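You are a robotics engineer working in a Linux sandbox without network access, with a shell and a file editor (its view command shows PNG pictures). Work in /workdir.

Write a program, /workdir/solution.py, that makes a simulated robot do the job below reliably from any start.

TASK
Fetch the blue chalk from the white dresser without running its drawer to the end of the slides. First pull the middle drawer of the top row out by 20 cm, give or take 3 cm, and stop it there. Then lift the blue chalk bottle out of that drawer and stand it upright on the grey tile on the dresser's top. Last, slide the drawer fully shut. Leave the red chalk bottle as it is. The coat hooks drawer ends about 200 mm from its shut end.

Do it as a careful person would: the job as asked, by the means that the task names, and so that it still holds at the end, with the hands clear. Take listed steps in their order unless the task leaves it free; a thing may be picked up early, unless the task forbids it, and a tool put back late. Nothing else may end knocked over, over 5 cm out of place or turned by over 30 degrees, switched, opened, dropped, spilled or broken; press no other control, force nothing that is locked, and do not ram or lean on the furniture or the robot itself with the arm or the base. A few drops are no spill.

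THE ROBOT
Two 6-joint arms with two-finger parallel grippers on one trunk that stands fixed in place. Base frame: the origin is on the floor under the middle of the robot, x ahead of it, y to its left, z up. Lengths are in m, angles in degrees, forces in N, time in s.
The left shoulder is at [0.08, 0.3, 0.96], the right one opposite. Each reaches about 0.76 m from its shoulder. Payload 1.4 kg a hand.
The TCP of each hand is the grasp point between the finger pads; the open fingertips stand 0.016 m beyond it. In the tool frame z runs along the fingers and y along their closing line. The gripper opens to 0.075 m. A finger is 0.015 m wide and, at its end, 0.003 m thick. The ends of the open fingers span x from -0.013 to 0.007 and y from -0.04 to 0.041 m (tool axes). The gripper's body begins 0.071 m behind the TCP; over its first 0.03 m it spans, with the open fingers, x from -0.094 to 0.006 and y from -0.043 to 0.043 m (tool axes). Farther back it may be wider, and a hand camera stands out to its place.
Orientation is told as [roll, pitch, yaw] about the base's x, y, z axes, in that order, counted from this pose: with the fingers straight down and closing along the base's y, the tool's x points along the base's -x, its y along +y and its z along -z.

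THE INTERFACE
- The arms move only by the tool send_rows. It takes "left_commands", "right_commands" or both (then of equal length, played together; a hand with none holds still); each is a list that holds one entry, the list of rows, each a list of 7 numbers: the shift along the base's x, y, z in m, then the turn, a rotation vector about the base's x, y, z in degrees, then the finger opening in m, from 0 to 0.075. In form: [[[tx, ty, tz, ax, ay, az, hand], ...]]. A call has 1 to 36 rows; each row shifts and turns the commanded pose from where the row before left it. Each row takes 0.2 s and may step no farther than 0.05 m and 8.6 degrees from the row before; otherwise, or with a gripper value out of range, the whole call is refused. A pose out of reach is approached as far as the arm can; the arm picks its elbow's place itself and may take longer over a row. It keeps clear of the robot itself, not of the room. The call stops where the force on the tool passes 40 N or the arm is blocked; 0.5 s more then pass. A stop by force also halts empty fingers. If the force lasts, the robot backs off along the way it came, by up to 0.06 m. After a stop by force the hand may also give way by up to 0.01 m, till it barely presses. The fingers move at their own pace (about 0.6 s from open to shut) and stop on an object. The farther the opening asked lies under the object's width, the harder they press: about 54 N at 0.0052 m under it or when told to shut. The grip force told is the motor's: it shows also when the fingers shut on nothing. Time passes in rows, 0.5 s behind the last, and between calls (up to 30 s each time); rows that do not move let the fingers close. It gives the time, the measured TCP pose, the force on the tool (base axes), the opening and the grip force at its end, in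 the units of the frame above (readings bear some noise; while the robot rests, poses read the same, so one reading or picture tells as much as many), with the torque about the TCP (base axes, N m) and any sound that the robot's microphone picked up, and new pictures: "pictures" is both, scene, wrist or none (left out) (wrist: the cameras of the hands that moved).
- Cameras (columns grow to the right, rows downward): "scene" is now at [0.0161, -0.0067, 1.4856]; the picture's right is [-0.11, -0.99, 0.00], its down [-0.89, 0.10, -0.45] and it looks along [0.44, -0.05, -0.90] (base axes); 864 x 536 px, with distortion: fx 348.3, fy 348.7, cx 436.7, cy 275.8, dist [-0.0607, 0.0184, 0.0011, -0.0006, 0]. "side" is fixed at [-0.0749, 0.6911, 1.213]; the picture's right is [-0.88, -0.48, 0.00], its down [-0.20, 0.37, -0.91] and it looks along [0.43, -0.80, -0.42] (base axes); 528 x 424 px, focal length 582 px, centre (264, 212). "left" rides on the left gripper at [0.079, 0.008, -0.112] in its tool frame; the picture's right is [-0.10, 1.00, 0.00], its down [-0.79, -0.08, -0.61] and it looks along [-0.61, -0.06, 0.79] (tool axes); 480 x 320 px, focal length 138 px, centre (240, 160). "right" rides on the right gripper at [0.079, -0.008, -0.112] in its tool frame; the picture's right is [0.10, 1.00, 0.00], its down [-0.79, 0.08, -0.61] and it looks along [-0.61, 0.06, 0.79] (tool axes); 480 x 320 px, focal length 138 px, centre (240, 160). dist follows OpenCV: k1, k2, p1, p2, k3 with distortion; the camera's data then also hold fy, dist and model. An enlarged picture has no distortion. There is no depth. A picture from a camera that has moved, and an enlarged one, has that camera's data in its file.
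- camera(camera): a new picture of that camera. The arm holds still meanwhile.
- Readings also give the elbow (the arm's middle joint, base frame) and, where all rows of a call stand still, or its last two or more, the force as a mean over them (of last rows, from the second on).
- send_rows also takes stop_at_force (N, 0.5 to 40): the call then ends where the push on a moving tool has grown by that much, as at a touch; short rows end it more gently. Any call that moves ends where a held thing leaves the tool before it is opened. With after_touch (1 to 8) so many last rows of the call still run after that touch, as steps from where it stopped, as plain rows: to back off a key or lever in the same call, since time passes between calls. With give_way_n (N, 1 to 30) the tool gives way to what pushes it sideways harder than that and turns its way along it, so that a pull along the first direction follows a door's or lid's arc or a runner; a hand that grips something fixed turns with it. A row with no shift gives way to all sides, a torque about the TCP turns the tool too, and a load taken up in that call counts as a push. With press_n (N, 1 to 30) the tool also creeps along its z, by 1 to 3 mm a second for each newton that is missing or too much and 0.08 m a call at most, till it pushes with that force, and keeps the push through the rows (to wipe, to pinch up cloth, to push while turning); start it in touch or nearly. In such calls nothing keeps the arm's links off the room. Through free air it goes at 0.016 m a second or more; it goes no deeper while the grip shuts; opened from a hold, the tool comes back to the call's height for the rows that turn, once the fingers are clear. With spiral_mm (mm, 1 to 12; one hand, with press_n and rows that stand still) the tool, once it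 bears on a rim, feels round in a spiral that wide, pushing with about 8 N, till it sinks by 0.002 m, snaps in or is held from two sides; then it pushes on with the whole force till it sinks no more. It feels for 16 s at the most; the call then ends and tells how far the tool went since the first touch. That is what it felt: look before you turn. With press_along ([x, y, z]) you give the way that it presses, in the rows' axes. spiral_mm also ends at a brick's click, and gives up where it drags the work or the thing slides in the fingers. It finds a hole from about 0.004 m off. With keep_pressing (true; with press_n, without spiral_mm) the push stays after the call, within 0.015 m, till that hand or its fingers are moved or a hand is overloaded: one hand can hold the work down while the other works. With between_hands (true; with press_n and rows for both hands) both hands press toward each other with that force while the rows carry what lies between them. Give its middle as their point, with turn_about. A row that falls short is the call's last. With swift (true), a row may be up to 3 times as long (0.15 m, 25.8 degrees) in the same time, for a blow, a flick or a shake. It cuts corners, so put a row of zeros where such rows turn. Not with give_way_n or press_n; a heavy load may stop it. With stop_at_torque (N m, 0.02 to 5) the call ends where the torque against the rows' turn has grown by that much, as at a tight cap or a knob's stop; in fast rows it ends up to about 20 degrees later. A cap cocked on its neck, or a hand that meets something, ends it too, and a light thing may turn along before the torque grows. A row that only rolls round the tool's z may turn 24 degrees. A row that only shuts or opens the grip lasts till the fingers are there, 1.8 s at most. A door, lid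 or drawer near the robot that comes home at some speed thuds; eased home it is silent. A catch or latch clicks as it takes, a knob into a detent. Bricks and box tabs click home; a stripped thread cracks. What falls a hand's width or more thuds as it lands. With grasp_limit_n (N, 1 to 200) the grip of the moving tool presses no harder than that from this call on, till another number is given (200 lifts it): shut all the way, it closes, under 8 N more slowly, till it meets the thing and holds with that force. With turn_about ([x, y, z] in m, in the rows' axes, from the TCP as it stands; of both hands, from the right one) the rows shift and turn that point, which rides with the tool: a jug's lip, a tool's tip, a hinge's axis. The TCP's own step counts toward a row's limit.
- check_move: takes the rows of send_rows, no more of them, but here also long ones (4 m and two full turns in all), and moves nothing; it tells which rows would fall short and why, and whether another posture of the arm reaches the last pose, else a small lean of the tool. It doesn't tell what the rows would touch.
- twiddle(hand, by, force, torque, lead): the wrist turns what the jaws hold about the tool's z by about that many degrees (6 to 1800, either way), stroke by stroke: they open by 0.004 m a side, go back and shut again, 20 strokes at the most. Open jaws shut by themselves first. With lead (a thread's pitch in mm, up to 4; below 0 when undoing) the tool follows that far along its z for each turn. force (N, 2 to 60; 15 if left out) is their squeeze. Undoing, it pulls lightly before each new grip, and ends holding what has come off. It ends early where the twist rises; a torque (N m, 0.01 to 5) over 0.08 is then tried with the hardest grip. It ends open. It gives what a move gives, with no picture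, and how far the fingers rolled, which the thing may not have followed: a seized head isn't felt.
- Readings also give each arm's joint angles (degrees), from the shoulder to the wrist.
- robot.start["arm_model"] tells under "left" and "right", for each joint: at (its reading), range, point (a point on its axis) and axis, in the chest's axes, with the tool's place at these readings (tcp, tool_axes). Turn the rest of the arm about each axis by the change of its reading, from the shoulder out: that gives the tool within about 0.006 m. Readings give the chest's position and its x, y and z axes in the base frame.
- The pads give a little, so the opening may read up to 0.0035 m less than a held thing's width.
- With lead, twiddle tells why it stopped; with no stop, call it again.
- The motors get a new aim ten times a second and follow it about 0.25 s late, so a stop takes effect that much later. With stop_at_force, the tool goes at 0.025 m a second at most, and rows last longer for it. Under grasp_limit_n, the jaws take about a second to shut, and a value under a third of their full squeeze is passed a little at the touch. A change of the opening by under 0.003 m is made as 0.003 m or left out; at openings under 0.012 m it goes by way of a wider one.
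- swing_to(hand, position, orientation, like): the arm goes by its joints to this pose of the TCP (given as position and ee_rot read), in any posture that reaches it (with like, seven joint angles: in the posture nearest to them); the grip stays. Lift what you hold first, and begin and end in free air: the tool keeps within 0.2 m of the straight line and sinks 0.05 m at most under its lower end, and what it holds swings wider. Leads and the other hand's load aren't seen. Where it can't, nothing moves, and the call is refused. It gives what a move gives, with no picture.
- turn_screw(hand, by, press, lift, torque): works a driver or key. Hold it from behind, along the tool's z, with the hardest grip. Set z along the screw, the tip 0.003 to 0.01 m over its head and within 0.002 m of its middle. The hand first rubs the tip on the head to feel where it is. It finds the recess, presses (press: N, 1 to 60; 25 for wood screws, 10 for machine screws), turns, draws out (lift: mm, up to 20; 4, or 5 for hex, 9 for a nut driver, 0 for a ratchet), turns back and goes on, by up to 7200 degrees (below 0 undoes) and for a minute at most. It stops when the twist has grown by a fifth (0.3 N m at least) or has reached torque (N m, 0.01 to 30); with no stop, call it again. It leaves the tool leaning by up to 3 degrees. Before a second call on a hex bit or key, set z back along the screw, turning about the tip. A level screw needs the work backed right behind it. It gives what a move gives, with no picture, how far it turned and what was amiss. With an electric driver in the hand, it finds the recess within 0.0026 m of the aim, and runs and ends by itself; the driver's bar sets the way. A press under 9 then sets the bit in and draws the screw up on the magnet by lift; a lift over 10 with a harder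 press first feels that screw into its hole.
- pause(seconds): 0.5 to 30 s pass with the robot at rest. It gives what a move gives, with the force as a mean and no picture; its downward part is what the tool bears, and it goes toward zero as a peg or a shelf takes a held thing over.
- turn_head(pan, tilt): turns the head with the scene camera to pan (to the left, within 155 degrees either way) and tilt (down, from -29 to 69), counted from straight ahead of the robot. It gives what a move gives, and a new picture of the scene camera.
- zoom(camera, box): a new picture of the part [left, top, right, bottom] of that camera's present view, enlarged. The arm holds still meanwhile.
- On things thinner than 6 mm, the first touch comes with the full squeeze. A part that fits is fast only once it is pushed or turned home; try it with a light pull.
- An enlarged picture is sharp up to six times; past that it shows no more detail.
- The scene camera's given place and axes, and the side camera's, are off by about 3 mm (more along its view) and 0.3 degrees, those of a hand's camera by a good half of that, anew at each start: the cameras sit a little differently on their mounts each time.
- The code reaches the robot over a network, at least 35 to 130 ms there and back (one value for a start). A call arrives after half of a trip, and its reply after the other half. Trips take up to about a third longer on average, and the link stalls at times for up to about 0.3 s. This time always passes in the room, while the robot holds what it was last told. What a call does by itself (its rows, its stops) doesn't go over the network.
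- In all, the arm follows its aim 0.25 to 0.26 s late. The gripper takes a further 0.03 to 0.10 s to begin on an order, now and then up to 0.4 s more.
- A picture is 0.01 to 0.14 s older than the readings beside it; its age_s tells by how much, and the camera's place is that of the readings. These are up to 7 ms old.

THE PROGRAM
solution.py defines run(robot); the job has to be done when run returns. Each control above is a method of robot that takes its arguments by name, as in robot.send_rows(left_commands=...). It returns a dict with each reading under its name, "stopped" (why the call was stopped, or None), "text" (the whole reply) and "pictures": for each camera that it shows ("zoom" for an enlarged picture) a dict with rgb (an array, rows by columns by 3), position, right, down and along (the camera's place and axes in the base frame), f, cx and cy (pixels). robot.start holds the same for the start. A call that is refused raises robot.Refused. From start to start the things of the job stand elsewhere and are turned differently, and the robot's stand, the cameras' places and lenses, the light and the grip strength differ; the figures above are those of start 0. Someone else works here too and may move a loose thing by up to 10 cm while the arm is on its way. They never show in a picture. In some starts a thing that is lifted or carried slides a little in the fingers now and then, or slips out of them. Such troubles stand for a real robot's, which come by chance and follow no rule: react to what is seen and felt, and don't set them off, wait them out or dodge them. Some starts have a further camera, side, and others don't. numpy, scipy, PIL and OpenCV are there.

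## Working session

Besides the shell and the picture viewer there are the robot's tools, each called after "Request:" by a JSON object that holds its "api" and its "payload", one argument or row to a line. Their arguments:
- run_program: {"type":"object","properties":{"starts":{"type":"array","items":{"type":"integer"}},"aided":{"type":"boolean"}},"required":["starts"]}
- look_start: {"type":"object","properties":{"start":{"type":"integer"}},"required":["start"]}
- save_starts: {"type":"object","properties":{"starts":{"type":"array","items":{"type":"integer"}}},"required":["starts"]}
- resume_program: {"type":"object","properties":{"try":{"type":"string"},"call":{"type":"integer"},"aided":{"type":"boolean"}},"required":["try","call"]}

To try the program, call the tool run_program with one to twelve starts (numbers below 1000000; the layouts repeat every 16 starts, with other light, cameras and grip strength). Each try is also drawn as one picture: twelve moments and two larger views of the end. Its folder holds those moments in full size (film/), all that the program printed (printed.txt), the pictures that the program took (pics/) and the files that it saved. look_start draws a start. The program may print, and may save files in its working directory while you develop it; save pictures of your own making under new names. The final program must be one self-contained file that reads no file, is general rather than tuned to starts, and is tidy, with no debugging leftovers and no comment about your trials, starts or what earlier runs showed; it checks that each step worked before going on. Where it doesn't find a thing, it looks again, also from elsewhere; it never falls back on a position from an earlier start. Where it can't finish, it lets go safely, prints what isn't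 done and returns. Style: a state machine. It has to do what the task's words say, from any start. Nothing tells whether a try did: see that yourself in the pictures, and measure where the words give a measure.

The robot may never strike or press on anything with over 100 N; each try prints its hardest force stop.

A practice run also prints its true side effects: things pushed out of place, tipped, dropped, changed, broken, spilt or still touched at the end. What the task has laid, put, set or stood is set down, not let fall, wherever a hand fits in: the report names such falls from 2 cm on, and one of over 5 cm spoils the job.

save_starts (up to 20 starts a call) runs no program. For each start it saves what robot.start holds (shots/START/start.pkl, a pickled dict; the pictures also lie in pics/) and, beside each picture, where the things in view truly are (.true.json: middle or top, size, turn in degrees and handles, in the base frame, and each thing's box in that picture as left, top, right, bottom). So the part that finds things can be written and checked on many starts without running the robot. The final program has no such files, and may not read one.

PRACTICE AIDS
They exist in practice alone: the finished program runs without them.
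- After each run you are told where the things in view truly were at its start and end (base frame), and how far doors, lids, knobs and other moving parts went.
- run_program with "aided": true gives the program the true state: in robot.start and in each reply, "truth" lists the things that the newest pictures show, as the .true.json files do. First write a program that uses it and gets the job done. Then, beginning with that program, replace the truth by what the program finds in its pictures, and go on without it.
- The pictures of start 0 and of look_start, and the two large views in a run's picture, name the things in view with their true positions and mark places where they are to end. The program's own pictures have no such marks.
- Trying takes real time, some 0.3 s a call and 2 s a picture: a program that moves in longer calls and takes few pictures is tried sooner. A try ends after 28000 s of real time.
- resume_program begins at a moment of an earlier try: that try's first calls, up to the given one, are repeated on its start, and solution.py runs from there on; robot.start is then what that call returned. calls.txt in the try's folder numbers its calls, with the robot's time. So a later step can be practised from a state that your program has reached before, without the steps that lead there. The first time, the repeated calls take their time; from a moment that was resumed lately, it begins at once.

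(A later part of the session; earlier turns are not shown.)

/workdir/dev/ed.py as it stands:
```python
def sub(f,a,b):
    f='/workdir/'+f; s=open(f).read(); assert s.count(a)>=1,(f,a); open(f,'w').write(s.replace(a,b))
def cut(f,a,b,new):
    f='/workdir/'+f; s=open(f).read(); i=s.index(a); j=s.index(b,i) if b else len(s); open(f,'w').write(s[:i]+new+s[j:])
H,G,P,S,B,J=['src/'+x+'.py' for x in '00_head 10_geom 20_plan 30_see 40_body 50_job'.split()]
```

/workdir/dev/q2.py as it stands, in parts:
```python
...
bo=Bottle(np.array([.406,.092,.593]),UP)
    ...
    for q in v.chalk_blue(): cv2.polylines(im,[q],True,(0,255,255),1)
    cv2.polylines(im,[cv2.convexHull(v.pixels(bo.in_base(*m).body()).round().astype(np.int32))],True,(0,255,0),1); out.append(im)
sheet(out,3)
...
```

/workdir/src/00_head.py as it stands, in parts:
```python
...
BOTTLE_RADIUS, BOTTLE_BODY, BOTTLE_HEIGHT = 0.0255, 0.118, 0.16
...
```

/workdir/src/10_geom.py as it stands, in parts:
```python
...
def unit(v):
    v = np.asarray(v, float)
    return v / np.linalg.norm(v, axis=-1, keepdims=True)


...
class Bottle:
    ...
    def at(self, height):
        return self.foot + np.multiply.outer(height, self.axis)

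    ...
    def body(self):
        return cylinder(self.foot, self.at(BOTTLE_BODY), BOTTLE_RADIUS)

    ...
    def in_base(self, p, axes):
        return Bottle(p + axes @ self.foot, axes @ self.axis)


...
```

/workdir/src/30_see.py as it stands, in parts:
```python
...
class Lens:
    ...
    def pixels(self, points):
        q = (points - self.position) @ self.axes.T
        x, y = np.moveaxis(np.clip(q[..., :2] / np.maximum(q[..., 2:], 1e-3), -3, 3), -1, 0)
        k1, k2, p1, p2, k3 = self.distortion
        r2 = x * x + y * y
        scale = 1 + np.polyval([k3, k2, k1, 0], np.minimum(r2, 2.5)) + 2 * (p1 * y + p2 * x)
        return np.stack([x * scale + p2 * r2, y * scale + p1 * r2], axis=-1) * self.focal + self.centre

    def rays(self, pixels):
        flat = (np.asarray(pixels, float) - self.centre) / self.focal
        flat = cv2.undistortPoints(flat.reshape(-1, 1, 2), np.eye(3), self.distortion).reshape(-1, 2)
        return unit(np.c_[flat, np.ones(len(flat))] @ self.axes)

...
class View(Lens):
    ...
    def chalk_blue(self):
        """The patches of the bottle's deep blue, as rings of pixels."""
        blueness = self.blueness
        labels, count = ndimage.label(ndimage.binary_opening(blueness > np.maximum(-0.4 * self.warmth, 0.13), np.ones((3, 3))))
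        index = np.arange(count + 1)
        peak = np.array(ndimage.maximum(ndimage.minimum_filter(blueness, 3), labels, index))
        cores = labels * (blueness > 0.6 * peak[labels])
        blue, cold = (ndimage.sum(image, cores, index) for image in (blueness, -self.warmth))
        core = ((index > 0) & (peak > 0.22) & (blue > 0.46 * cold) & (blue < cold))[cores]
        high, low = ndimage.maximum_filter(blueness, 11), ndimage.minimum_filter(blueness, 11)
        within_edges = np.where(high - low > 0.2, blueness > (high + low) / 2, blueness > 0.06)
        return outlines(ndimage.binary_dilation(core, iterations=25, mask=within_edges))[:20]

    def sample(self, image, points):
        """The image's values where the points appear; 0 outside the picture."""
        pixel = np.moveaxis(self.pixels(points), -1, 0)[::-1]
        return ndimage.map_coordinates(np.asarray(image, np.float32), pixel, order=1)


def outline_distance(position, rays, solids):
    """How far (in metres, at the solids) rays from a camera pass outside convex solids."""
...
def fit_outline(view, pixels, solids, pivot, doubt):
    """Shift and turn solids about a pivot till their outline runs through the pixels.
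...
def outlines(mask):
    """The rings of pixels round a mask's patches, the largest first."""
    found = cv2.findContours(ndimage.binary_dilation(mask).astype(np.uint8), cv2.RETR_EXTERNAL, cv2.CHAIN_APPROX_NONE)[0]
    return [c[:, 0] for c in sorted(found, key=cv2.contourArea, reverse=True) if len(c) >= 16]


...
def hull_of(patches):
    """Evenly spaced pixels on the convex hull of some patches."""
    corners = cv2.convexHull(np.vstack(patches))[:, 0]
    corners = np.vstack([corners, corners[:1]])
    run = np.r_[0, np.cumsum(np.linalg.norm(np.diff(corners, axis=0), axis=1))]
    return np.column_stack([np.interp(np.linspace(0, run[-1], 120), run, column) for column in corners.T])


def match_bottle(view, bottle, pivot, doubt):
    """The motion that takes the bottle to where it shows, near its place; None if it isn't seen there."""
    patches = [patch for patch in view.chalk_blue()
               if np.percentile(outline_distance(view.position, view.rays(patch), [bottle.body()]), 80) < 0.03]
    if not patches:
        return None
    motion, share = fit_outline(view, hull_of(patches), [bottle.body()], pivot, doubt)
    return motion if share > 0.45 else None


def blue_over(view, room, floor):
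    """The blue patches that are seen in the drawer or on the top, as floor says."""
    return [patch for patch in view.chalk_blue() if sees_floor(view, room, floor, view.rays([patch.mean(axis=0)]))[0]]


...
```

View /workdir/dev/a.png

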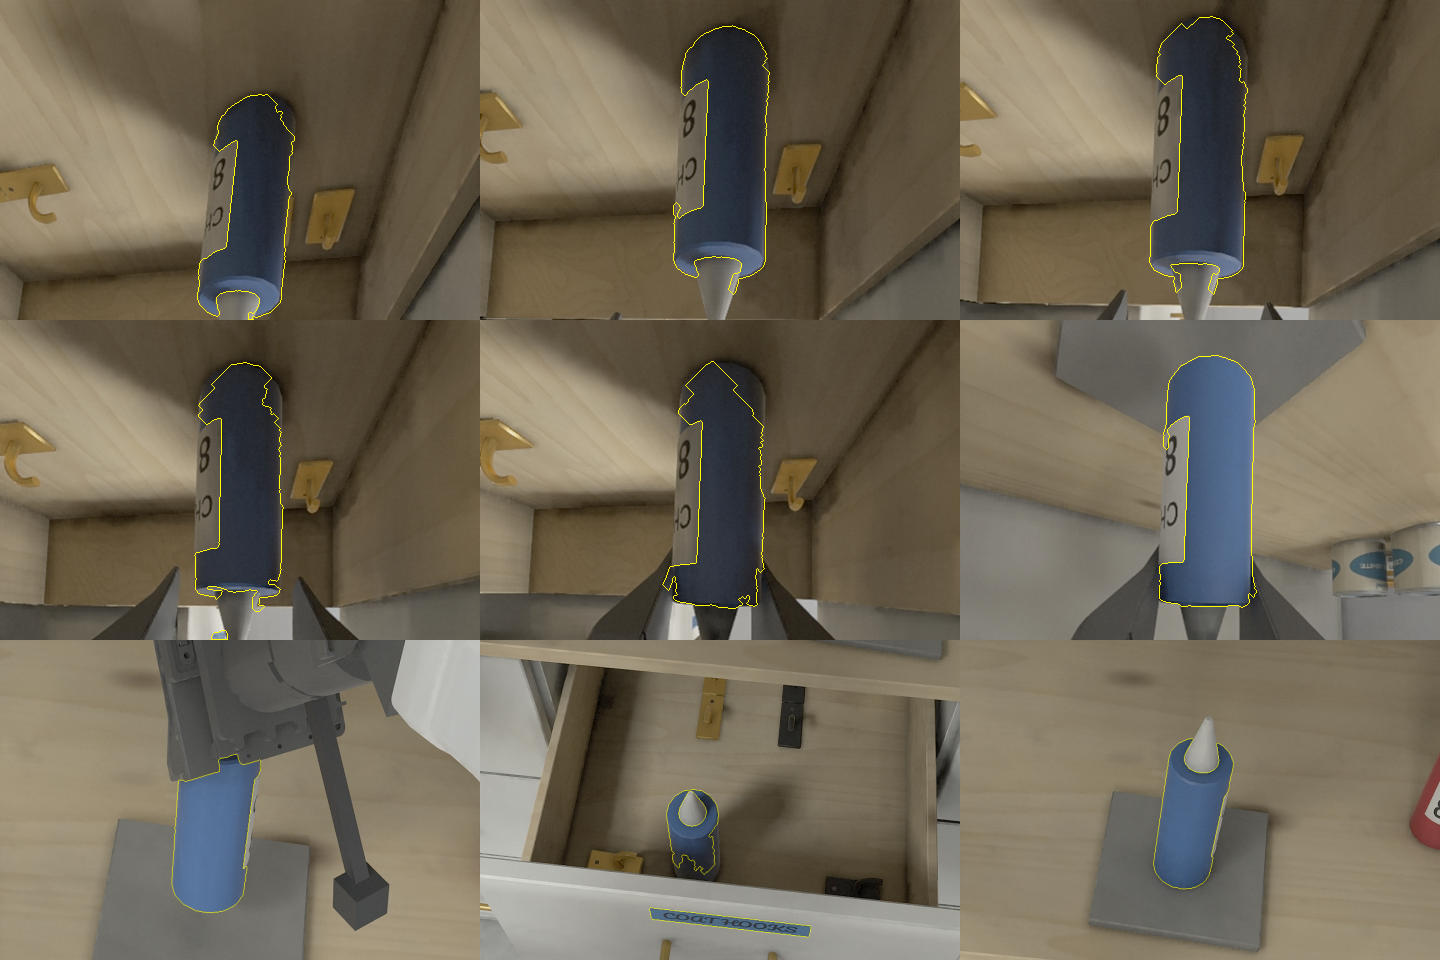

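```bash
cd /workdir && python3 - <<'EOF'
import sys; sys.path.insert(0,'dev')
from ed import *
cut(S,"        cores = labels","    def sample",'''        cores = labels * (blueness > 0.45 * peak[labels])
        blue, cold = (ndimage.sum(image, cores, index) for image in (blueness, -self.warmth))
        return outlines(((index > 0) & (peak > 0.22) & (blue > 0.46 * cold) & (blue < cold))[cores])[:20]

''')
cut(S,"def match_bottle","def blue_over",'''def blue_edges(view, bottle, reach):
    """The pixels within reach (m) of a bottle's outline at which the blue falls off most steeply."""
    ring = hull_of([view.pixels(bottle.body()).astype(np.float32)])
    outward = unit(np.gradient(ring, axis=0)[:, ::-1] * [1, -1])
    reach *= view.focal[0] / np.linalg.norm(bottle.at(BOTTLE_BODY / 2) - view.position)
    lines = ring[:, None] + outward[:, None] * np.arange(-reach - 1, reach + 1, 0.5)[:, None]
    profiles = ndimage.map_coordinates(view.blueness, lines.T[::-1], order=1, mode="nearest").T
    fall = -ndimage.gaussian_filter(profiles, (0.7, 2), order=(0, 1), mode="nearest")
    return lines[np.arange(len(ring)), fall.argmax(axis=1)][fall.max(axis=1) > 0.015]


def match_bottle(view, bottle, pivot, doubt):
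    """The motion that takes the bottle to where it shows, near its place; None if it isn't seen there."""
    patches = [patch for patch in view.chalk_blue()
               if np.percentile(outline_distance(view.position, view.rays(patch), [bottle.body()]), 80) < 0.03]
    patches = [patch for patch in patches if cv2.contourArea(patch) > 0.1 * cv2.contourArea(patches[0])]
    if not patches:
        return None
    motion, share = fit_outline(view, hull_of(patches), [bottle.body()], pivot, doubt)
    for reach in (0.01, 0.006, 0.003):
        edges = blue_edges(view, bottle.in_base(*motion), reach)
        if len(edges) < 40:
            return None
        motion, share = fit_outline(view, edges, [bottle.body()], pivot, doubt)
    return motion if share > 0.6 else None


''')
sub('dev/q2.py',"    cv2.polylines(im,[cv2.convexHull","    for q in blue_edges(v,bo.in_base(*m),.003): cv2.circle(im,tuple(q.round().astype(int)),1,(0,0,255),-1)\n    cv2.polylines(im,[cv2.convexHull")
EOF
python3 dev/q2.py
```

```text
49 [13.6 -4.4  7. ] [ 1.5  3.3 -1.6]
52 [11.3 -7.5  9.3] [ 2.6  3.7 -0.9]
55 [ 11.7 -10.3   9.9] [ 3.3  4.5 -0.1]
59 [ 11.2 -12.9   9.5] [ 3.6  4.9 -0.1]
63 [ 11.8 -14.8   8.5] [4.2 5.2 0. ]
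67 [ 14.  -13.1   9.2] [ 4.2  6.3 -1.3]
0 18.999999999999996 0.011994752645492554
0.1 18.000000000000007 0.012066240966320039
0.19 18.000000000000007 0.012066240966320039
0.195 18.000000000000007 0.012066255867481232
0.2 18.000000000000007 0.012066240966320039
0.205 17.000000000000007 0.01148159795999527
0.212 14.999999999999996 0.009103089511394501
0 (array([0.003, 0.004]), array([-0.,  0.,  1.])) 0
1 (array([-0.002, -0.003]), array([ 0., -0.,  1.])) 0
3 (array([0.004, 0.003]), array([0., 0., 1.])) 0
4 (array([0.   , 0.001]), array([ 0., -0.,  1.])) 0
5 (array([0.   , 0.008]), array([ 0., -0.,  1.])) 0
6 (array([-0.006,  0.002]), array([ 0., -0.,  1.])) 0
7 (array([-0.001, -0.004]), array([0., 0., 1.])) 0
8 (array([-0.005, -0.007]), array([-0.,  0.,  1.])) 0
9 (array([0.008, 0.004]), array([-0.,  0.,  1.])) 0
10 (array([0.007, 0.002]), array([0., 0., 1.])) 0
11 (array([-0.001, -0.008]), array([0., 0., 1.])) 0
12 (array([0.001, 0.003]), array([ 0., -0.,  1.])) 0
```

View /workdir/dev/a.png

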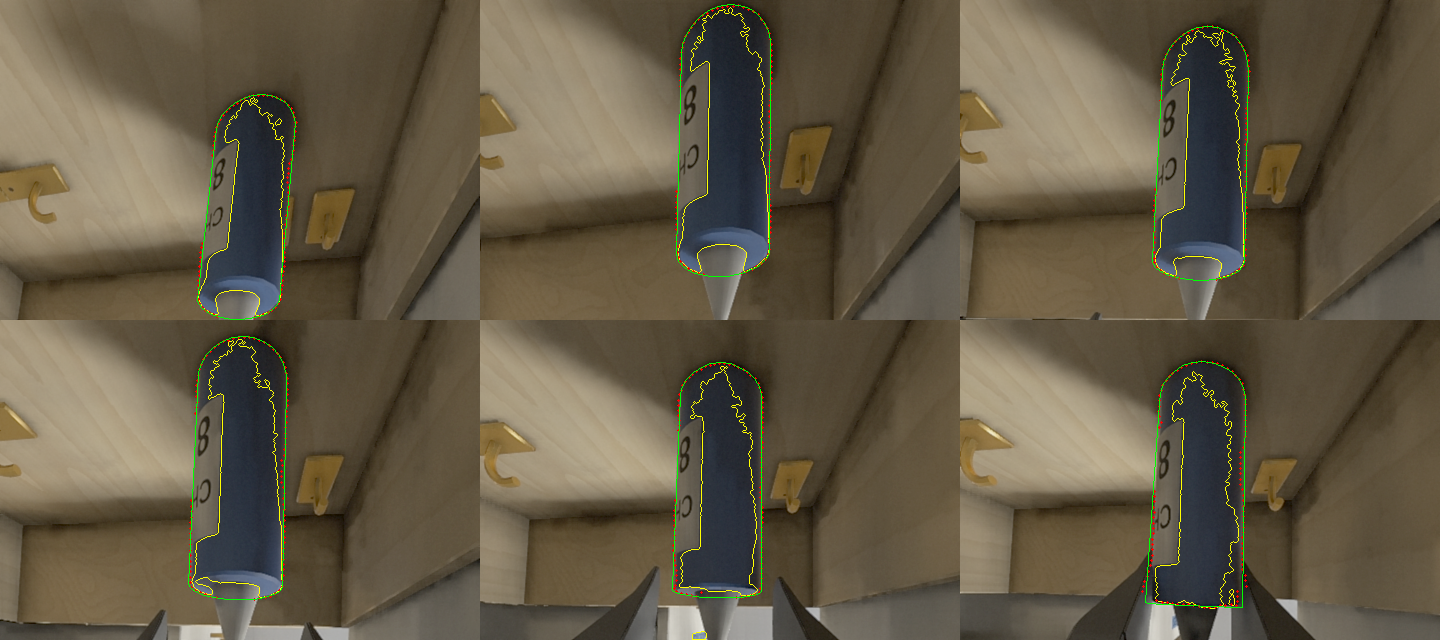

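```bash
cd /workdir && ls && wc -l src/*.py && cat src/00_head.py src/10_geom.py
```

```text
dev
pics
runs
shots
solution.py
src
start0
   72 src/00_head.py
  230 src/10_geom.py
  237 src/20_plan.py
  307 src/30_see.py
  181 src/40_body.py
  357 src/50_job.py
 1384 total
"""Fetch the blue chalk from the dresser's top middle drawer and stand it on the grey tile."""
from collections import Counter, namedtuple
from copy import copy

import cv2
import numpy as np
from scipy import ndimage
from scipy.linalg import block_diag
from scipy.optimize import least_squares
from scipy.spatial.distance import cdist
from scipy.spatial.transform import Rotation, Slerp

UP = np.array([0.0, 0.0, 1.0])

# The robot
TOOL_AT_ZERO = np.diag([-1.0, 1.0, -1.0])
PLATE_BOX = ([-0.10, -0.46, 0.80], [0.162, 0.46, 0.872])
PEDESTAL_RADIUS = 0.06
MAST = np.array([-0.03, 0.0, 0.045])  # x, y and radius of the head's mast
WIDE_OPEN, PALM = 0.075, 0.071
REACH_PER_DEGREE = 0.0012  # spare reach that is worth a degree of spare joint travel
ARM_STRETCH = 0.0004  # metres that the tool yields to a newton, unseen by the readings
MOST_OFF = 0.032  # a thing seen farther than this from its place has been moved
MOST_LAG, MOST_LAG_LOADED = 0.022, 0.045  # a hand farther than this from its aim presses on something

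# The dresser, in its own frame (see Room); boxes are mirrored to the right
HANDLE_Z, ROW_PITCH, COLUMN_PITCH = 0.703, 0.24, 0.436
BAR_HALF, BAR_RADIUS, POST_SIDE, POST_RADIUS = 0.0575, 0.0045, 0.05, 0.004
FRONT, FRONT_INSIDE, FRONT_TOP = 0.034, 0.053, 0.809
FLOOR_Z, RIM_Z, INSIDE_HALF, BOARD = 0.593, 0.717, 0.191, 0.013  # the wooden box behind the front
TOP_EDGE, TOP_BACK, TOP_HALF, TOP_UNDER, TOP_Z, RAIL_UNDER = 0.026, 0.50, 0.665, 0.82, 0.84, 0.80
WALL_SIDE = 0.76
SOFFIT_SIDE, SOFFIT_Z, SOFFIT_SLOPE = -0.26, 1.255, 0.33  # the sloping ceiling over the right part
CARCASS_BOXES = [([TOP_EDGE, -1, TOP_UNDER], [1, TOP_HALF, TOP_Z]),
                 ([FRONT_INSIDE, -1, RAIL_UNDER], [1, TOP_HALF, TOP_Z]),
                 ([FRONT, INSIDE_HALF + BOARD, 0], [1, TOP_HALF, TOP_Z]),
                 ([-BAR_RADIUS, COLUMN_PITCH - BAR_HALF, 0], [1, COLUMN_PITCH + BAR_HALF, HANDLE_Z + BAR_RADIUS])]
DRAWER_BOXES = [([FRONT, -1, 0], [FRONT_INSIDE, COLUMN_PITCH / 2, FRONT_TOP]),
                ([FRONT, -1, 0], [FRONT_INSIDE + BOARD, INSIDE_HALF, RIM_Z]),
                ([FRONT, INSIDE_HALF, 0], [1, INSIDE_HALF + BOARD, RIM_Z]),
                ([FRONT, -1, 0], [1, INSIDE_HALF, FLOOR_Z])]
CLUTTER_HEIGHT = 0.165
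MAP_LOW, MAP_CELL = np.array([TOP_EDGE, -TOP_HALF]), 0.004

# The chalk bottles and the tile
BOTTLE_RADIUS, BOTTLE_BODY, BOTTLE_HEIGHT = 0.0255, 0.118, 0.16
TILE_HALF, TILE_Z = 0.075, 0.849
TILE_SHADE = 0.9  # the tile is darker than this share of the wood's brightness

# Grips on the bottle: the fingers' tilt from its axis and their height over its foot
GRIPS = np.array([(tilt, height) for tilt in range(-10, 91, 5) for height in (0.072, 0.085, 0.099, 0.112)
                  if (BOTTLE_HEIGHT - height) * np.cos(np.radians(tilt)) < PALM - 0.008])
GRIP_COST = np.where(GRIPS[:, 1] > BOTTLE_BODY - 0.01, 0.06, 0.0)
REGRASP_COST = 0.15
AROUND_BOTTLE, AROUND_BAR = 0.069, 0.03  # finger openings
BOTTLE_SQUEEZE = 40
STANDOFF, HOVER = 0.06, 0.04

# The drawer's travel
OPEN_LEAST, OPEN_MOST, OPEN_WISHED, SHUT_WITHIN = 0.18, 0.223, 0.212, 0.002
MOST_PUSH = 38.0
MOST_VISITS = 12

# Sight
OUTLINE_WORTH = 20  # an outline tells as much as so many points measured apart
HAND_DOUBT = [0.008] * 3 + [0.06] * 3  # how far a hand may be shifted, and turned about its wrist

# Paths
ARC = 0.22  # metres of path that a radian of turn counts for
ROOM_WANTED, TAUTNESS = 0.06, 2.0


# --------------------------------------------------------------------------- geometry

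def unit(v):
    v = np.asarray(v, float)
    return v / np.linalg.norm(v, axis=-1, keepdims=True)


def dot(a, b):
    return np.sum(a * b, axis=-1)


def level(azimuth):
    """The horizontal unit vectors at these azimuths (degrees)."""
    a = np.radians(azimuth)
    return np.stack([np.cos(a), np.sin(a), np.zeros_like(a)], axis=-1)


def bearing(v):
    return np.degrees(np.arctan2(v[..., 1], v[..., 0]))


def grid(*values):
    """Every combination of the values, as one flat array for each."""
    return [g.ravel() for g in np.meshgrid(*[np.asarray(v, float) for v in values], indexing="ij")]


def leaning(azimuth, tilt):
    """Unit vectors that lean from straight down toward an azimuth."""
    t = np.radians(np.asarray(tilt, float))[..., None]
    return level(azimuth) * np.sin(t) - UP * np.cos(t)


def level_jaws(azimuth, tilt):
    """Tool axes for leaning fingers that close along a horizontal line, the camera below them."""
    z = leaning(azimuth, tilt)
    y = np.broadcast_to(level(np.asarray(azimuth) + 90.0), z.shape)
    return np.stack([np.cross(y, z), y, z], axis=-1)


def bar_jaws(azimuth, tilt, side):
    """Tool axes for leaning fingers that close across a horizontal bar, the camera to one side."""
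    z = leaning(azimuth, tilt)
    x = np.broadcast_to(side * level(azimuth + 90.0), z.shape)
    return np.stack([x, np.cross(z, x), z], axis=-1)


def turn_between(a, b):
    """The rotation vector (radians, base axes) that takes the axes a to the axes b."""
    return Rotation.from_matrix(b @ np.swapaxes(a, -1, -2)).as_rotvec()


def least_turn(a, b):
    """The smallest rotation vector that takes the direction a to the direction b."""
    normal = np.cross(a, b)
    return normal / max(np.linalg.norm(normal), 1e-9) * np.arctan2(np.linalg.norm(normal), a @ b)


def turned(axes, rotvec):
    rotvec = np.asarray(rotvec, float)
    return Rotation.from_rotvec(rotvec.reshape(-1, 3)).as_matrix().reshape(rotvec.shape + (3,)) @ axes


def box_distance(x, y, z, low, high):
    a, b, c = (np.maximum(lo - v, v - hi) for v, lo, hi in zip((x, y, z), low, high))
    outside = np.sqrt(np.maximum(a, 0) ** 2 + np.maximum(b, 0) ** 2 + np.maximum(c, 0) ** 2)
    return outside + np.minimum(np.maximum(np.maximum(a, b), c), 0)


def cylinder(a, b, radius):
    """Points on both rims of a cylinder."""
    across = np.linalg.svd(np.subtract([b], [a]))[2][1:]
    ring = radius * level(np.arange(0, 360, 12.0))[:, :2] @ across
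    return np.vstack([a + ring, b + ring])


def hand_spheres(opening):
    """Spheres (x, y, z, radius in the tool frame) that cover the gripper and its camera."""
    half, balls = opening / 2, []
    for s in (-1, 1):
        balls += [(-0.003, s * (half - 0.004), 0.008, 0.009), (-0.004, s * (half + 0.001), -0.022, 0.011)]
        balls += [(x, s * (half + 0.009), -0.044, 0.011) for x in (-0.004, -0.04)]
        balls += [(x, s * (half + 0.016), -0.062, 0.011) for x in np.linspace(-0.003, -0.085, 6)]
        balls += [(x, s * 0.032, -0.088, 0.013) for x in np.linspace(-0.005, -0.083, 4)]
    balls += [(x, 0, -0.086, 0.015) for x in (-0.008, -0.080)]
    balls += [(-0.044, 0, z, 0.032) for z in (-0.115, -0.140, -0.165)]
    balls += [(-0.082, 0, -0.105, 0.018), (0.087, 0, -0.122, 0.02)]
    balls += [(x, 0, -0.12, 0.008) for x in np.linspace(0, 0.06, 5)]
    return np.array(balls)


class Arm:
    """Closed-form kinematics of one arm: a turning base, three parallel joints and a two-joint wrist."""

    def __init__(self, model, chest):
        real = [i for i, axis in enumerate(model["axis"]) if np.linalg.norm(axis) > 0.5]
        point = np.array(model["point"])[real] + chest
        axis = unit(np.array(model["axis"])[real])
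        reading, self.limits = np.array(model["at"])[real], np.array(model["range"])[real]
        tool = np.array(model["tool_axes"]).T
        wrist = point[5] + axis[5] * dot(point[4] - point[5], axis[5])
        self.wrist_in_tool = (wrist - np.array(model["tcp"]) - chest) @ tool
        outward = np.cross(axis[1], UP)
        self.base = np.array([point[0][0], point[0][1], point[1][2]])
        self.shoulder_out = dot(point[1] - self.base, outward)
        links = np.diff([point[1], point[2], point[3], wrist], axis=0)
        self.lengths = np.linalg.norm(links, axis=1)
        slope = np.degrees(np.arctan2(links @ outward, links[:, 2]))
        self.zeros = (reading[1:4] - np.diff(slope, prepend=0) + 180) % 360 - 180

    def solve(self, p, axes):
        """For tool poses: the degrees left to the nearest joint limit or to full stretch, and spheres over the links."""
        upper, fore, last = self.lengths
        x, z = axes[..., 0], axes[..., 2]
        wrist = p + axes @ self.wrist_in_tool
        out = unit((wrist - self.base) * [1, 1, 0])
        across = np.cross(UP, out)
        aside = dot(z, across)
        link = unit(z - across * aside[..., None])
        motor = np.cross(link, across)
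        knuckle = wrist - last * link
        shoulder = self.base + self.shoulder_out * out
        r, h = dot(knuckle - shoulder, out), (knuckle - shoulder)[..., 2]
        cos_bend = (r * r + h * h - upper ** 2 - fore ** 2) / (2 * upper * fore)
        bend = np.arccos(np.clip(cos_bend, -1, 1))
        lift = np.arctan2(r, h) - np.arctan2(fore * np.sin(bend), upper + fore * np.cos(bend))
        pitch = np.pi - np.arctan2(dot(link, out), -link[..., 2]) - lift - bend
        roll = np.arccos(np.clip(-dot(x, motor), -1, 1))
        joints = np.degrees(np.stack([lift, bend, pitch, np.arccos(np.clip(aside, -1, 1)), roll], axis=-1))
        joints[..., :3] += self.zeros
        slack = np.minimum(joints - self.limits[1:, 0], self.limits[1:, 1] - joints).min(axis=-1)
        slack = np.minimum(slack, (upper + fore - np.hypot(r, h)) / REACH_PER_DEGREE - 2)
        elbow = shoulder + upper * (out * np.sin(lift)[..., None] + UP * np.cos(lift)[..., None])
        centres = [wrist + 0.035 * motor, wrist + 0.065 * motor, (wrist + knuckle) / 2]
        centres += [knuckle + (elbow - knuckle) * s for s in (0, 0.2, 0.4, 0.6, 0.8, 1)]
        radii = [0.036, 0.036, 0.036, 0.042, 0.036, 0.036, 0.040, 0.048, 0.055]
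        return slack, np.stack(centres, axis=-2), np.array(radii)


class Bottle:
    """A chalk bottle, by the middle of its foot and the direction of its nozzle."""

    def __init__(self, foot, axis):
        self.foot, self.axis = foot, axis

    def at(self, height):
        return self.foot + np.multiply.outer(height, self.axis)

    def upright(self):
        return self.axis[2] > 0.9

    def frame(self):
        return turned(np.eye(3), least_turn(UP, self.axis))

    def body(self):
        return cylinder(self.foot, self.at(BOTTLE_BODY), BOTTLE_RADIUS)

    def spheres(self):
        rim = self.at(0.01) + 0.017 * level(np.arange(0, 360, 60.0)) @ self.frame().T
        stack = self.at(np.array([0.035, 0.065, 0.095, 0.128, 0.152]))
        return np.c_[np.vstack([rim, stack]), [0.01] * 6 + [BOTTLE_RADIUS + 0.002] * 3 + [0.014, 0.009]]

    def in_tool(self, p, axes):
        return Bottle((self.foot - p) @ axes, self.axis @ axes)

    def in_base(self, p, axes):
        return Bottle(p + axes @ self.foot, axes @ self.axis)


class Tile:
    """The grey tile, by the middle of its upper face and its turn."""

    def __init__(self, middle, yaw):
        self.middle, self.sides = middle, level([yaw, yaw + 90.0])

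    def margin(self, points):
        """How far points lie inside the tile's edge, seen from above."""
        return TILE_HALF - np.abs((points - self.middle) @ self.sides.T).max(axis=-1)


class Room:
    """What is known of the dresser and of the things on it.

    The dresser's frame has its origin on the floor under the shut middle handle; its axes point
    into the dresser, to the left and up.
    """

    def __init__(self, origin, yaw):
        self.origin, self.yaw = np.asarray(origin, float), yaw
        self.inward, self.left = level(yaw), level(yaw + 90.0)
        self.axes = np.stack([self.inward, self.left, UP], axis=-1)
        self.opening = 0.0
        self.clutter = self.free = self.tile = None

    def local(self, points):
        return (points - self.origin) @ self.axes

    def world(self, points):
        return self.origin + np.asarray(points, float) @ self.axes.T

    def handle(self, opening):
        return self.world([-opening, 0, HANDLE_Z])

    def bar(self, opening=None):
        """Points along the middle handle's bar."""
        middle = self.handle(self.opening if opening is None else opening)
        return middle + np.outer(np.linspace(-BAR_HALF, BAR_HALF, 9), self.left)

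    def distance(self, points):
        """How far points are from the furniture, the walls and the clutter on the top."""
        depth, side, z = np.ascontiguousarray(np.moveaxis(self.local(points), -1, 0), np.float32)
        half, slid = np.abs(side), depth + np.float32(self.opening)
        parts = [box_distance(depth, half, z, *box) for box in CARCASS_BOXES]
        parts += [box_distance(slid, half, z, *box) for box in DRAWER_BOXES]
        under = (SOFFIT_Z - SOFFIT_SLOPE * depth - z) / np.hypot(1, SOFFIT_SLOPE)
        parts += [TOP_BACK - depth, WALL_SIDE - half, np.maximum(under, side - SOFFIT_SIDE)]
        if self.free is not None:
            parts.append(np.hypot(self.room_on_top(points), np.maximum(np.abs(z - TOP_Z) - CLUTTER_HEIGHT, 0)))
        return np.min(parts, axis=0).astype(float)

    def note_clutter(self, standing, shown):
        """Take over a map of what stands on the top; parts that were never seen count as taken."""
        self.clutter = np.where(shown, standing, True if self.clutter is None else self.clutter)
        self.free = MAP_CELL * ndimage.distance_transform_edt(~self.clutter)

    def room_on_top(self, points):
        """The horizontal distance from points to the clutter on the top."""
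        cell = (self.local(points)[..., :2] - MAP_LOW) / MAP_CELL
        inside = np.clip(cell, 0, np.array(self.free.shape) - 1)
        on_map = ndimage.map_coordinates(self.free, np.moveaxis(inside, -1, 0), order=1)
        return np.hypot(on_map, np.hypot(*np.moveaxis(cell - inside, -1, 0)) * MAP_CELL)
```

```bash
cd /workdir && cat src/20_plan.py
```

```text
# --------------------------------------------------------------------------- planning

Hold = namedtuple("Hold", "hand p axes way")  # a tool pose at a thing, and the direction back out
Path = namedtuple("Path", "p axes gap")  # tool poses, and the room that each has


def alike(a, b):
    return a.hand is b.hand and np.linalg.norm(a.p - b.p) < 0.03 and np.linalg.norm(turn_between(a.axes, b.axes)) < 0.3


def path_run(p, axes):
    """The length along a path at each of its poses, turns included."""
    turns = np.linalg.norm(turn_between(axes[:-1], axes[1:]), axis=1)
    return np.r_[0, np.cumsum(np.maximum(np.linalg.norm(np.diff(p, axis=0), axis=1), ARC * turns) + 1e-9)]


def resample(p, axes, shares):
    """The poses at these shares of a path's length."""
    run = path_run(p, axes)
    at = np.clip(shares, 0, 1) * run[-1]
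    return (np.stack([np.interp(at, run, column) for column in p.T], axis=1),
            Slerp(run, Rotation.from_matrix(axes))(at).as_matrix())


def through(poses, spacing, most=1000):
    """Evenly spaced poses on the straight lines through the given ones."""
    p, axes = (np.array(part) for part in zip(*poses))
    return resample(p, axes, np.linspace(0, 1, int(np.clip(path_run(p, axes)[-1] / spacing, 4, most))))


def risk(slack, gap):
    """A cost for having little joint travel (degrees) or room (m) to spare; infinite with none."""
    return np.where((slack > 0) & (gap > 0), np.exp(-np.abs(gap) / 0.009) + 0.2 * np.exp(-np.abs(slack) / 6), np.inf)


class Checker:
    """Tells how much room one arm has, with what it carries, and finds paths for it."""

    def __init__(self, arm, room, opening, others=(), load=None):
        self.arm, self.room, self.others = arm, room, others
        self.balls = hand_spheres(opening) if load is None else np.vstack([hand_spheres(opening), load])

    def spheres(self, p, axes):
        slack, centres, radii = self.arm.solve(p, axes)
        carried = p[..., None, :] + self.balls[:, :3] @ np.swapaxes(axes, -1, -2)
        return slack, np.concatenate([centres, carried], axis=-2), np.r_[radii, self.balls[:, 3]]

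    def gaps(self, p, axes):
        """The joints' slack and each sphere's distance from whatever is nearest."""
        slack, centres, radii = self.spheres(p, axes)
        x, y, z = np.moveaxis(centres, -1, 0)
        gap = np.minimum(self.room.distance(centres), box_distance(x, y, z, *PLATE_BOX))
        gap = np.minimum(gap, np.hypot(x - MAST[0], y - MAST[1]) - MAST[2])
        carried = np.s_[..., -len(self.balls):]
        from_base = np.hypot(x[carried] - self.arm.base[0], y[carried] - self.arm.base[1])
        gap[carried] = np.minimum(gap[carried], from_base - PEDESTAL_RADIUS)
        if len(self.others):
            apart = cdist(centres.reshape(-1, 3), self.others[:, :3]) - self.others[:, 3]
            gap = np.minimum(gap, apart.min(axis=1).reshape(gap.shape))
        return slack, gap - radii

    def margins(self, p, axes):
        slack, gaps = self.gaps(p, axes)
        return slack, gaps.min(axis=-1)

    def holds(self, p, axes, axis):
        """For tool poses at a bottle with this axis: the cost of each, and its best way in and out."""
        cost, way = np.full(len(p), np.inf), np.zeros_like(p)
        kept = np.flatnonzero(self.arm.solve(p, axes)[0] > 0)
        at_bottle = risk(*self.margins(p[kept], axes[kept]))
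        kept, at_bottle = kept[at_bottle < np.inf], at_bottle[at_bottle < np.inf]
        p, axes = p[kept], axes[kept]
        for slant in np.radians([0, 30, 60, 85]):
            out = axis * np.cos(slant) + np.cross(axis, axes[..., 1]) * np.sin(slant)
            on_way = [risk(*self.margins(p + out * STANDOFF * share, axes)) for share in (0.5, 1)]
            total = np.maximum(at_bottle, np.max(on_way, axis=0)) + 0.2 * on_way[1] + 0.05 * (1 + dot(out, axes[..., 2]))
            better = total < cost[kept]
            cost[kept[better]], way[kept[better]] = total[better], out[better]
        return cost, way

    def straight(self, *poses):
        p, axes = through(poses, 0.004)
        return Path(p, axes, self.margins(p, axes)[1])

    def over(self, hold):
        """The pose just above a hold; drawn back as far as the arm's reach asks for."""
        back = np.outer(np.arange(0, 0.061, 0.005), unit((self.arm.base - hold.p) * [1, 1, 0]))
        above = hold.p + HOVER * UP + back
        slack = self.arm.solve(above, np.repeat([hold.axes], len(back), axis=0))[0]
        return above[np.argmax(np.minimum(slack, 8))], hold.axes

    def way_up(self, p, axes):
        """Poses that lead from this one, between the drawer's front and the top, to over the top."""
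        rise = TILE_Z + HOVER - ((p + self.balls[:, :3] @ axes.T)[:, 2] - self.balls[:, 3]).min()
        if rise <= 0:
            return [(p, axes)]
        shift, swing = grid(np.arange(-0.09, 0.051, 0.01), [0, -15, 15, -30, 30])
        foot, turns = p + np.outer(shift, self.room.inward), turned(axes, np.outer(np.radians(swing), UP))
        shaft = foot[:, None] + np.outer(np.linspace(min(rise, 0.015), rise, 14), UP)
        slack, gap = self.margins(shaft, np.repeat(turns[:, None], 14, axis=1))
        rating = np.minimum(gap, 0.03).min(axis=1) + 0.0003 * np.minimum(slack, 10).min(axis=1)
        best = np.argmax(rating - 0.05 * np.abs(shift) - 0.0001 * np.abs(swing))
        return [(p, axes), (shaft[best, 0], turns[best]), (shaft[best, -1], turns[best])]

    def route(self, start, goal):
        """A clear path from one pose to another, or None.

        Rough paths are relaxed in turn till one keeps nearly as much room as its ends allow;
        else the roomiest is taken.
        """
        up, down = self.way_up(*start), self.way_up(*goal)[::-1]
        middle = (up[-1][0] + down[0][0]) / 2 - self.arm.base
        azimuth = bearing(middle)
        tilt = np.mean([np.degrees(np.arccos(-axes[2, 2])) for _, axes in (start, goal)])
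        ahead = level_jaws(azimuth, tilt)
        near = self.arm.base + level(azimuth) * (0.28 + 0.2 * np.sin(np.radians(tilt)))
        guesses = [up + [(self.arm.base + middle, ahead)] + down, up + [(near + 0.08 * UP, ahead)] + down]
        if np.linalg.norm(turn_between(start[1], goal[1])) < 2:
            guesses.insert(0, up + down)
            guesses.insert(0 if np.linalg.norm(goal[0] - start[0]) < 0.15 else 3, [start, goal])

        ends = np.array([start[0], goal[0]])
        end_slack, end_gap = self.margins(ends, np.array([start[1], goal[1]]))
        best, best_rating = None, 0.0
        for guess in guesses:
            p, axes = through(zip(*self.relax(*through(guess, 0.016, 60))), 0.004)
            slack, gap = self.margins(p, axes)
            fair_gap = np.minimum((end_gap - 0.003 + 0.15 * cdist(p, ends)).min(axis=1), 0.02)
            rating = min(1 + (gap - fair_gap).min() / 0.016, 1 + (slack.min() - min(end_slack.min() - 2, 4)) / 4)
            if rating > best_rating:
                best, best_rating = Path(p, axes, gap), rating
            if rating >= 0.9:
                break
        return best

    def relax(self, p, axes):
        """Pull a chain of poses taut while pushing it off obstacles and joint limits."""
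        def poses(x):
            return x[..., :3], turned(axes, (x[..., 3:] - heading) / ARC * UP)

        def strain(x):
            slack, gaps = self.gaps(*poses(x))
            near = np.maximum(ROOM_WANTED - gaps, 0)
            return np.concatenate([0.004 * np.maximum(20 - slack, 0)[..., None], 400 * near ** 3], axis=-1)

        def cost(x):
            return np.sum(strain(x) ** 2) + TAUTNESS * np.sum(np.diff(x, axis=0) ** 2)

        n = len(p)
        heading = ARC * np.r_[0, np.cumsum(turn_between(axes[:-1], axes[1:])[:, 2])][:, None]
        x = np.c_[p, heading]
        chain = np.diff(np.eye(n), axis=0)
        chain = TAUTNESS * np.kron(chain.T @ chain, np.eye(4))
        damping, now = 1.0, cost(x)
        for _ in range(40):
            probes = strain(x + 1e-3 * np.vstack([np.zeros(4), np.eye(4)])[:, None])
            slope = np.moveaxis((probes[1:] - probes[0]) / 1e-3, 0, -1)
            hessian = chain + block_diag(*(np.swapaxes(slope, 1, 2) @ slope))
            gradient = chain @ x.ravel() + np.einsum("nsk,ns->nk", slope, probes[0]).ravel()
            step = np.linalg.solve(hessian[4:-4, 4:-4] + damping * np.eye(4 * n - 8), -gradient[4:-4])
            trial = x + np.pad(step.reshape(-1, 4), ((1, 1), (0, 0))) / max(1, np.abs(step).max() / 0.02)
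            then = cost(trial)
            if then < now:
                x, now, damping = trial, then, damping / 3
            else:
                damping *= 5
            if np.abs(step).max() < 3e-4:
                break
        return poses(x)


class Planner:
    """Chooses how to take the bottle and where to stand it.

    A grip that fits into the drawer may be too steep to reach the tile. Then the bottle is first
    stood where there is more room, in the drawer or on the top, and taken again with a flatter grip.
    """

    def __init__(self, hands, room):
        self.checkers = {hand: Checker(hand.arm, room, AROUND_BOTTLE) for hand in hands}
        tile = room.tile
        on_tile = np.vstack([tile.middle + np.clip((hand.arm.base - tile.middle) @ tile.sides.T, -offset, offset) @ tile.sides
                             for hand in hands for offset in np.arange(0, TILE_HALF - BOTTLE_RADIUS, 0.007)])
        depth, side = grid(TOP_EDGE + np.array([0.05, 0.075]), np.arange(-0.45, 0.46, 0.05))
        on_top = room.world(np.c_[depth, side, TOP_Z + 0 * side])
        clear = np.minimum(np.minimum(depth - TOP_EDGE, -tile.margin(on_top)), room.room_on_top(on_top) - 0.02)
        on_top, clear = on_top[clear > 0.04], clear[clear > 0.04]
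        depth, side = grid(FRONT_INSIDE - room.opening + np.array([0.1, 0.125]), [-0.03, 0.03])
        self.spots = np.vstack([on_tile, on_top, room.world(np.c_[depth, side, FLOOR_Z + 0 * side])])
        own_cost = np.exp((BOTTLE_RADIUS - np.r_[tile.margin(on_tile), clear, TILE_HALF + 0 * side]) / 0.012)

        swings = [np.arange(-120, 121, 15) if spot[2] < TOP_Z else [0, -20, 20, -40, 40] for spot in self.spots]
        self.spot_of = np.repeat(np.arange(len(swings)), [len(s) for s in swings])
        self.swing = np.concatenate(swings)
        self.stand_cost = {hand: np.full((len(GRIPS), len(self.spots)), np.inf) for hand in hands}
        for hand, table in self.stand_cost.items():
            for row, (tilt, height) in zip(table, GRIPS):
                held = Bottle(np.zeros(3), UP).in_tool(height * UP, level_jaws(0.0, tilt))
                np.minimum.at(row, self.spot_of, self.stands(hand, held)[0])

        every = np.vstack(list(self.stand_cost.values()))
        taking = every + np.tile(GRIP_COST, len(hands))[:, None] + REGRASP_COST
        final = np.arange(len(self.spots)) < len(on_tile)
        self.spot_cost = np.where(final, own_cost, np.inf)
        for _ in range(2):
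            onward = (every + self.spot_cost).min(axis=1)
            self.spot_cost = own_cost + np.where(final, 0, (taking + onward[:, None]).min(axis=0))

    def stands(self, hand, held):
        """Costs, poses and ways out for standing a held bottle upright, for each spot and swing."""
        checker, spots = self.checkers[hand], self.spots[self.spot_of]
        tilt = np.degrees(np.arctan2(-held.axis[0], -held.axis[2]))
        axes = level_jaws(bearing(spots - checker.arm.base) + self.swing, tilt)
        p = spots - axes @ held.foot
        cost, way = checker.holds(p, axes, UP)
        return cost + 0.0004 * np.abs(self.swing), p, axes, way

    def places(self, hand, held):
        """Holds that stand the held bottle upright: the best first, those that lead nowhere last."""
        cost, p, axes, way = self.stands(hand, held)
        cost += np.minimum(self.spot_cost[self.spot_of], 10)
        return [Hold(hand, p[i], axes[i], way[i]) for i in np.argsort(cost) if cost[i] < np.inf]

    def grasps(self, bottle):
        """Holds on the bottle that lead on to the tile, the best first."""
        grip, azimuth = grid(range(len(GRIPS)), np.arange(0, 360, 7.5))
        grip = grip.astype(int)
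        p, axes = bottle.at(GRIPS[grip, 1]), bottle.frame() @ level_jaws(azimuth, GRIPS[grip, 0])
        found = []
        for hand, checker in self.checkers.items():
            cost, way = checker.holds(p, axes, bottle.axis)
            cost += (GRIP_COST + (self.stand_cost[hand] + self.spot_cost).min(axis=1))[grip]
            cost += 0.03 * np.abs(axes[..., 1] @ unit(bottle.foot - checker.arm.base))
            found += [(cost[i], Hold(hand, p[i], axes[i], way[i])) for i in np.flatnonzero(cost < np.inf)]
        return [hold for _, hold in sorted(found, key=lambda entry: entry[0])]
```

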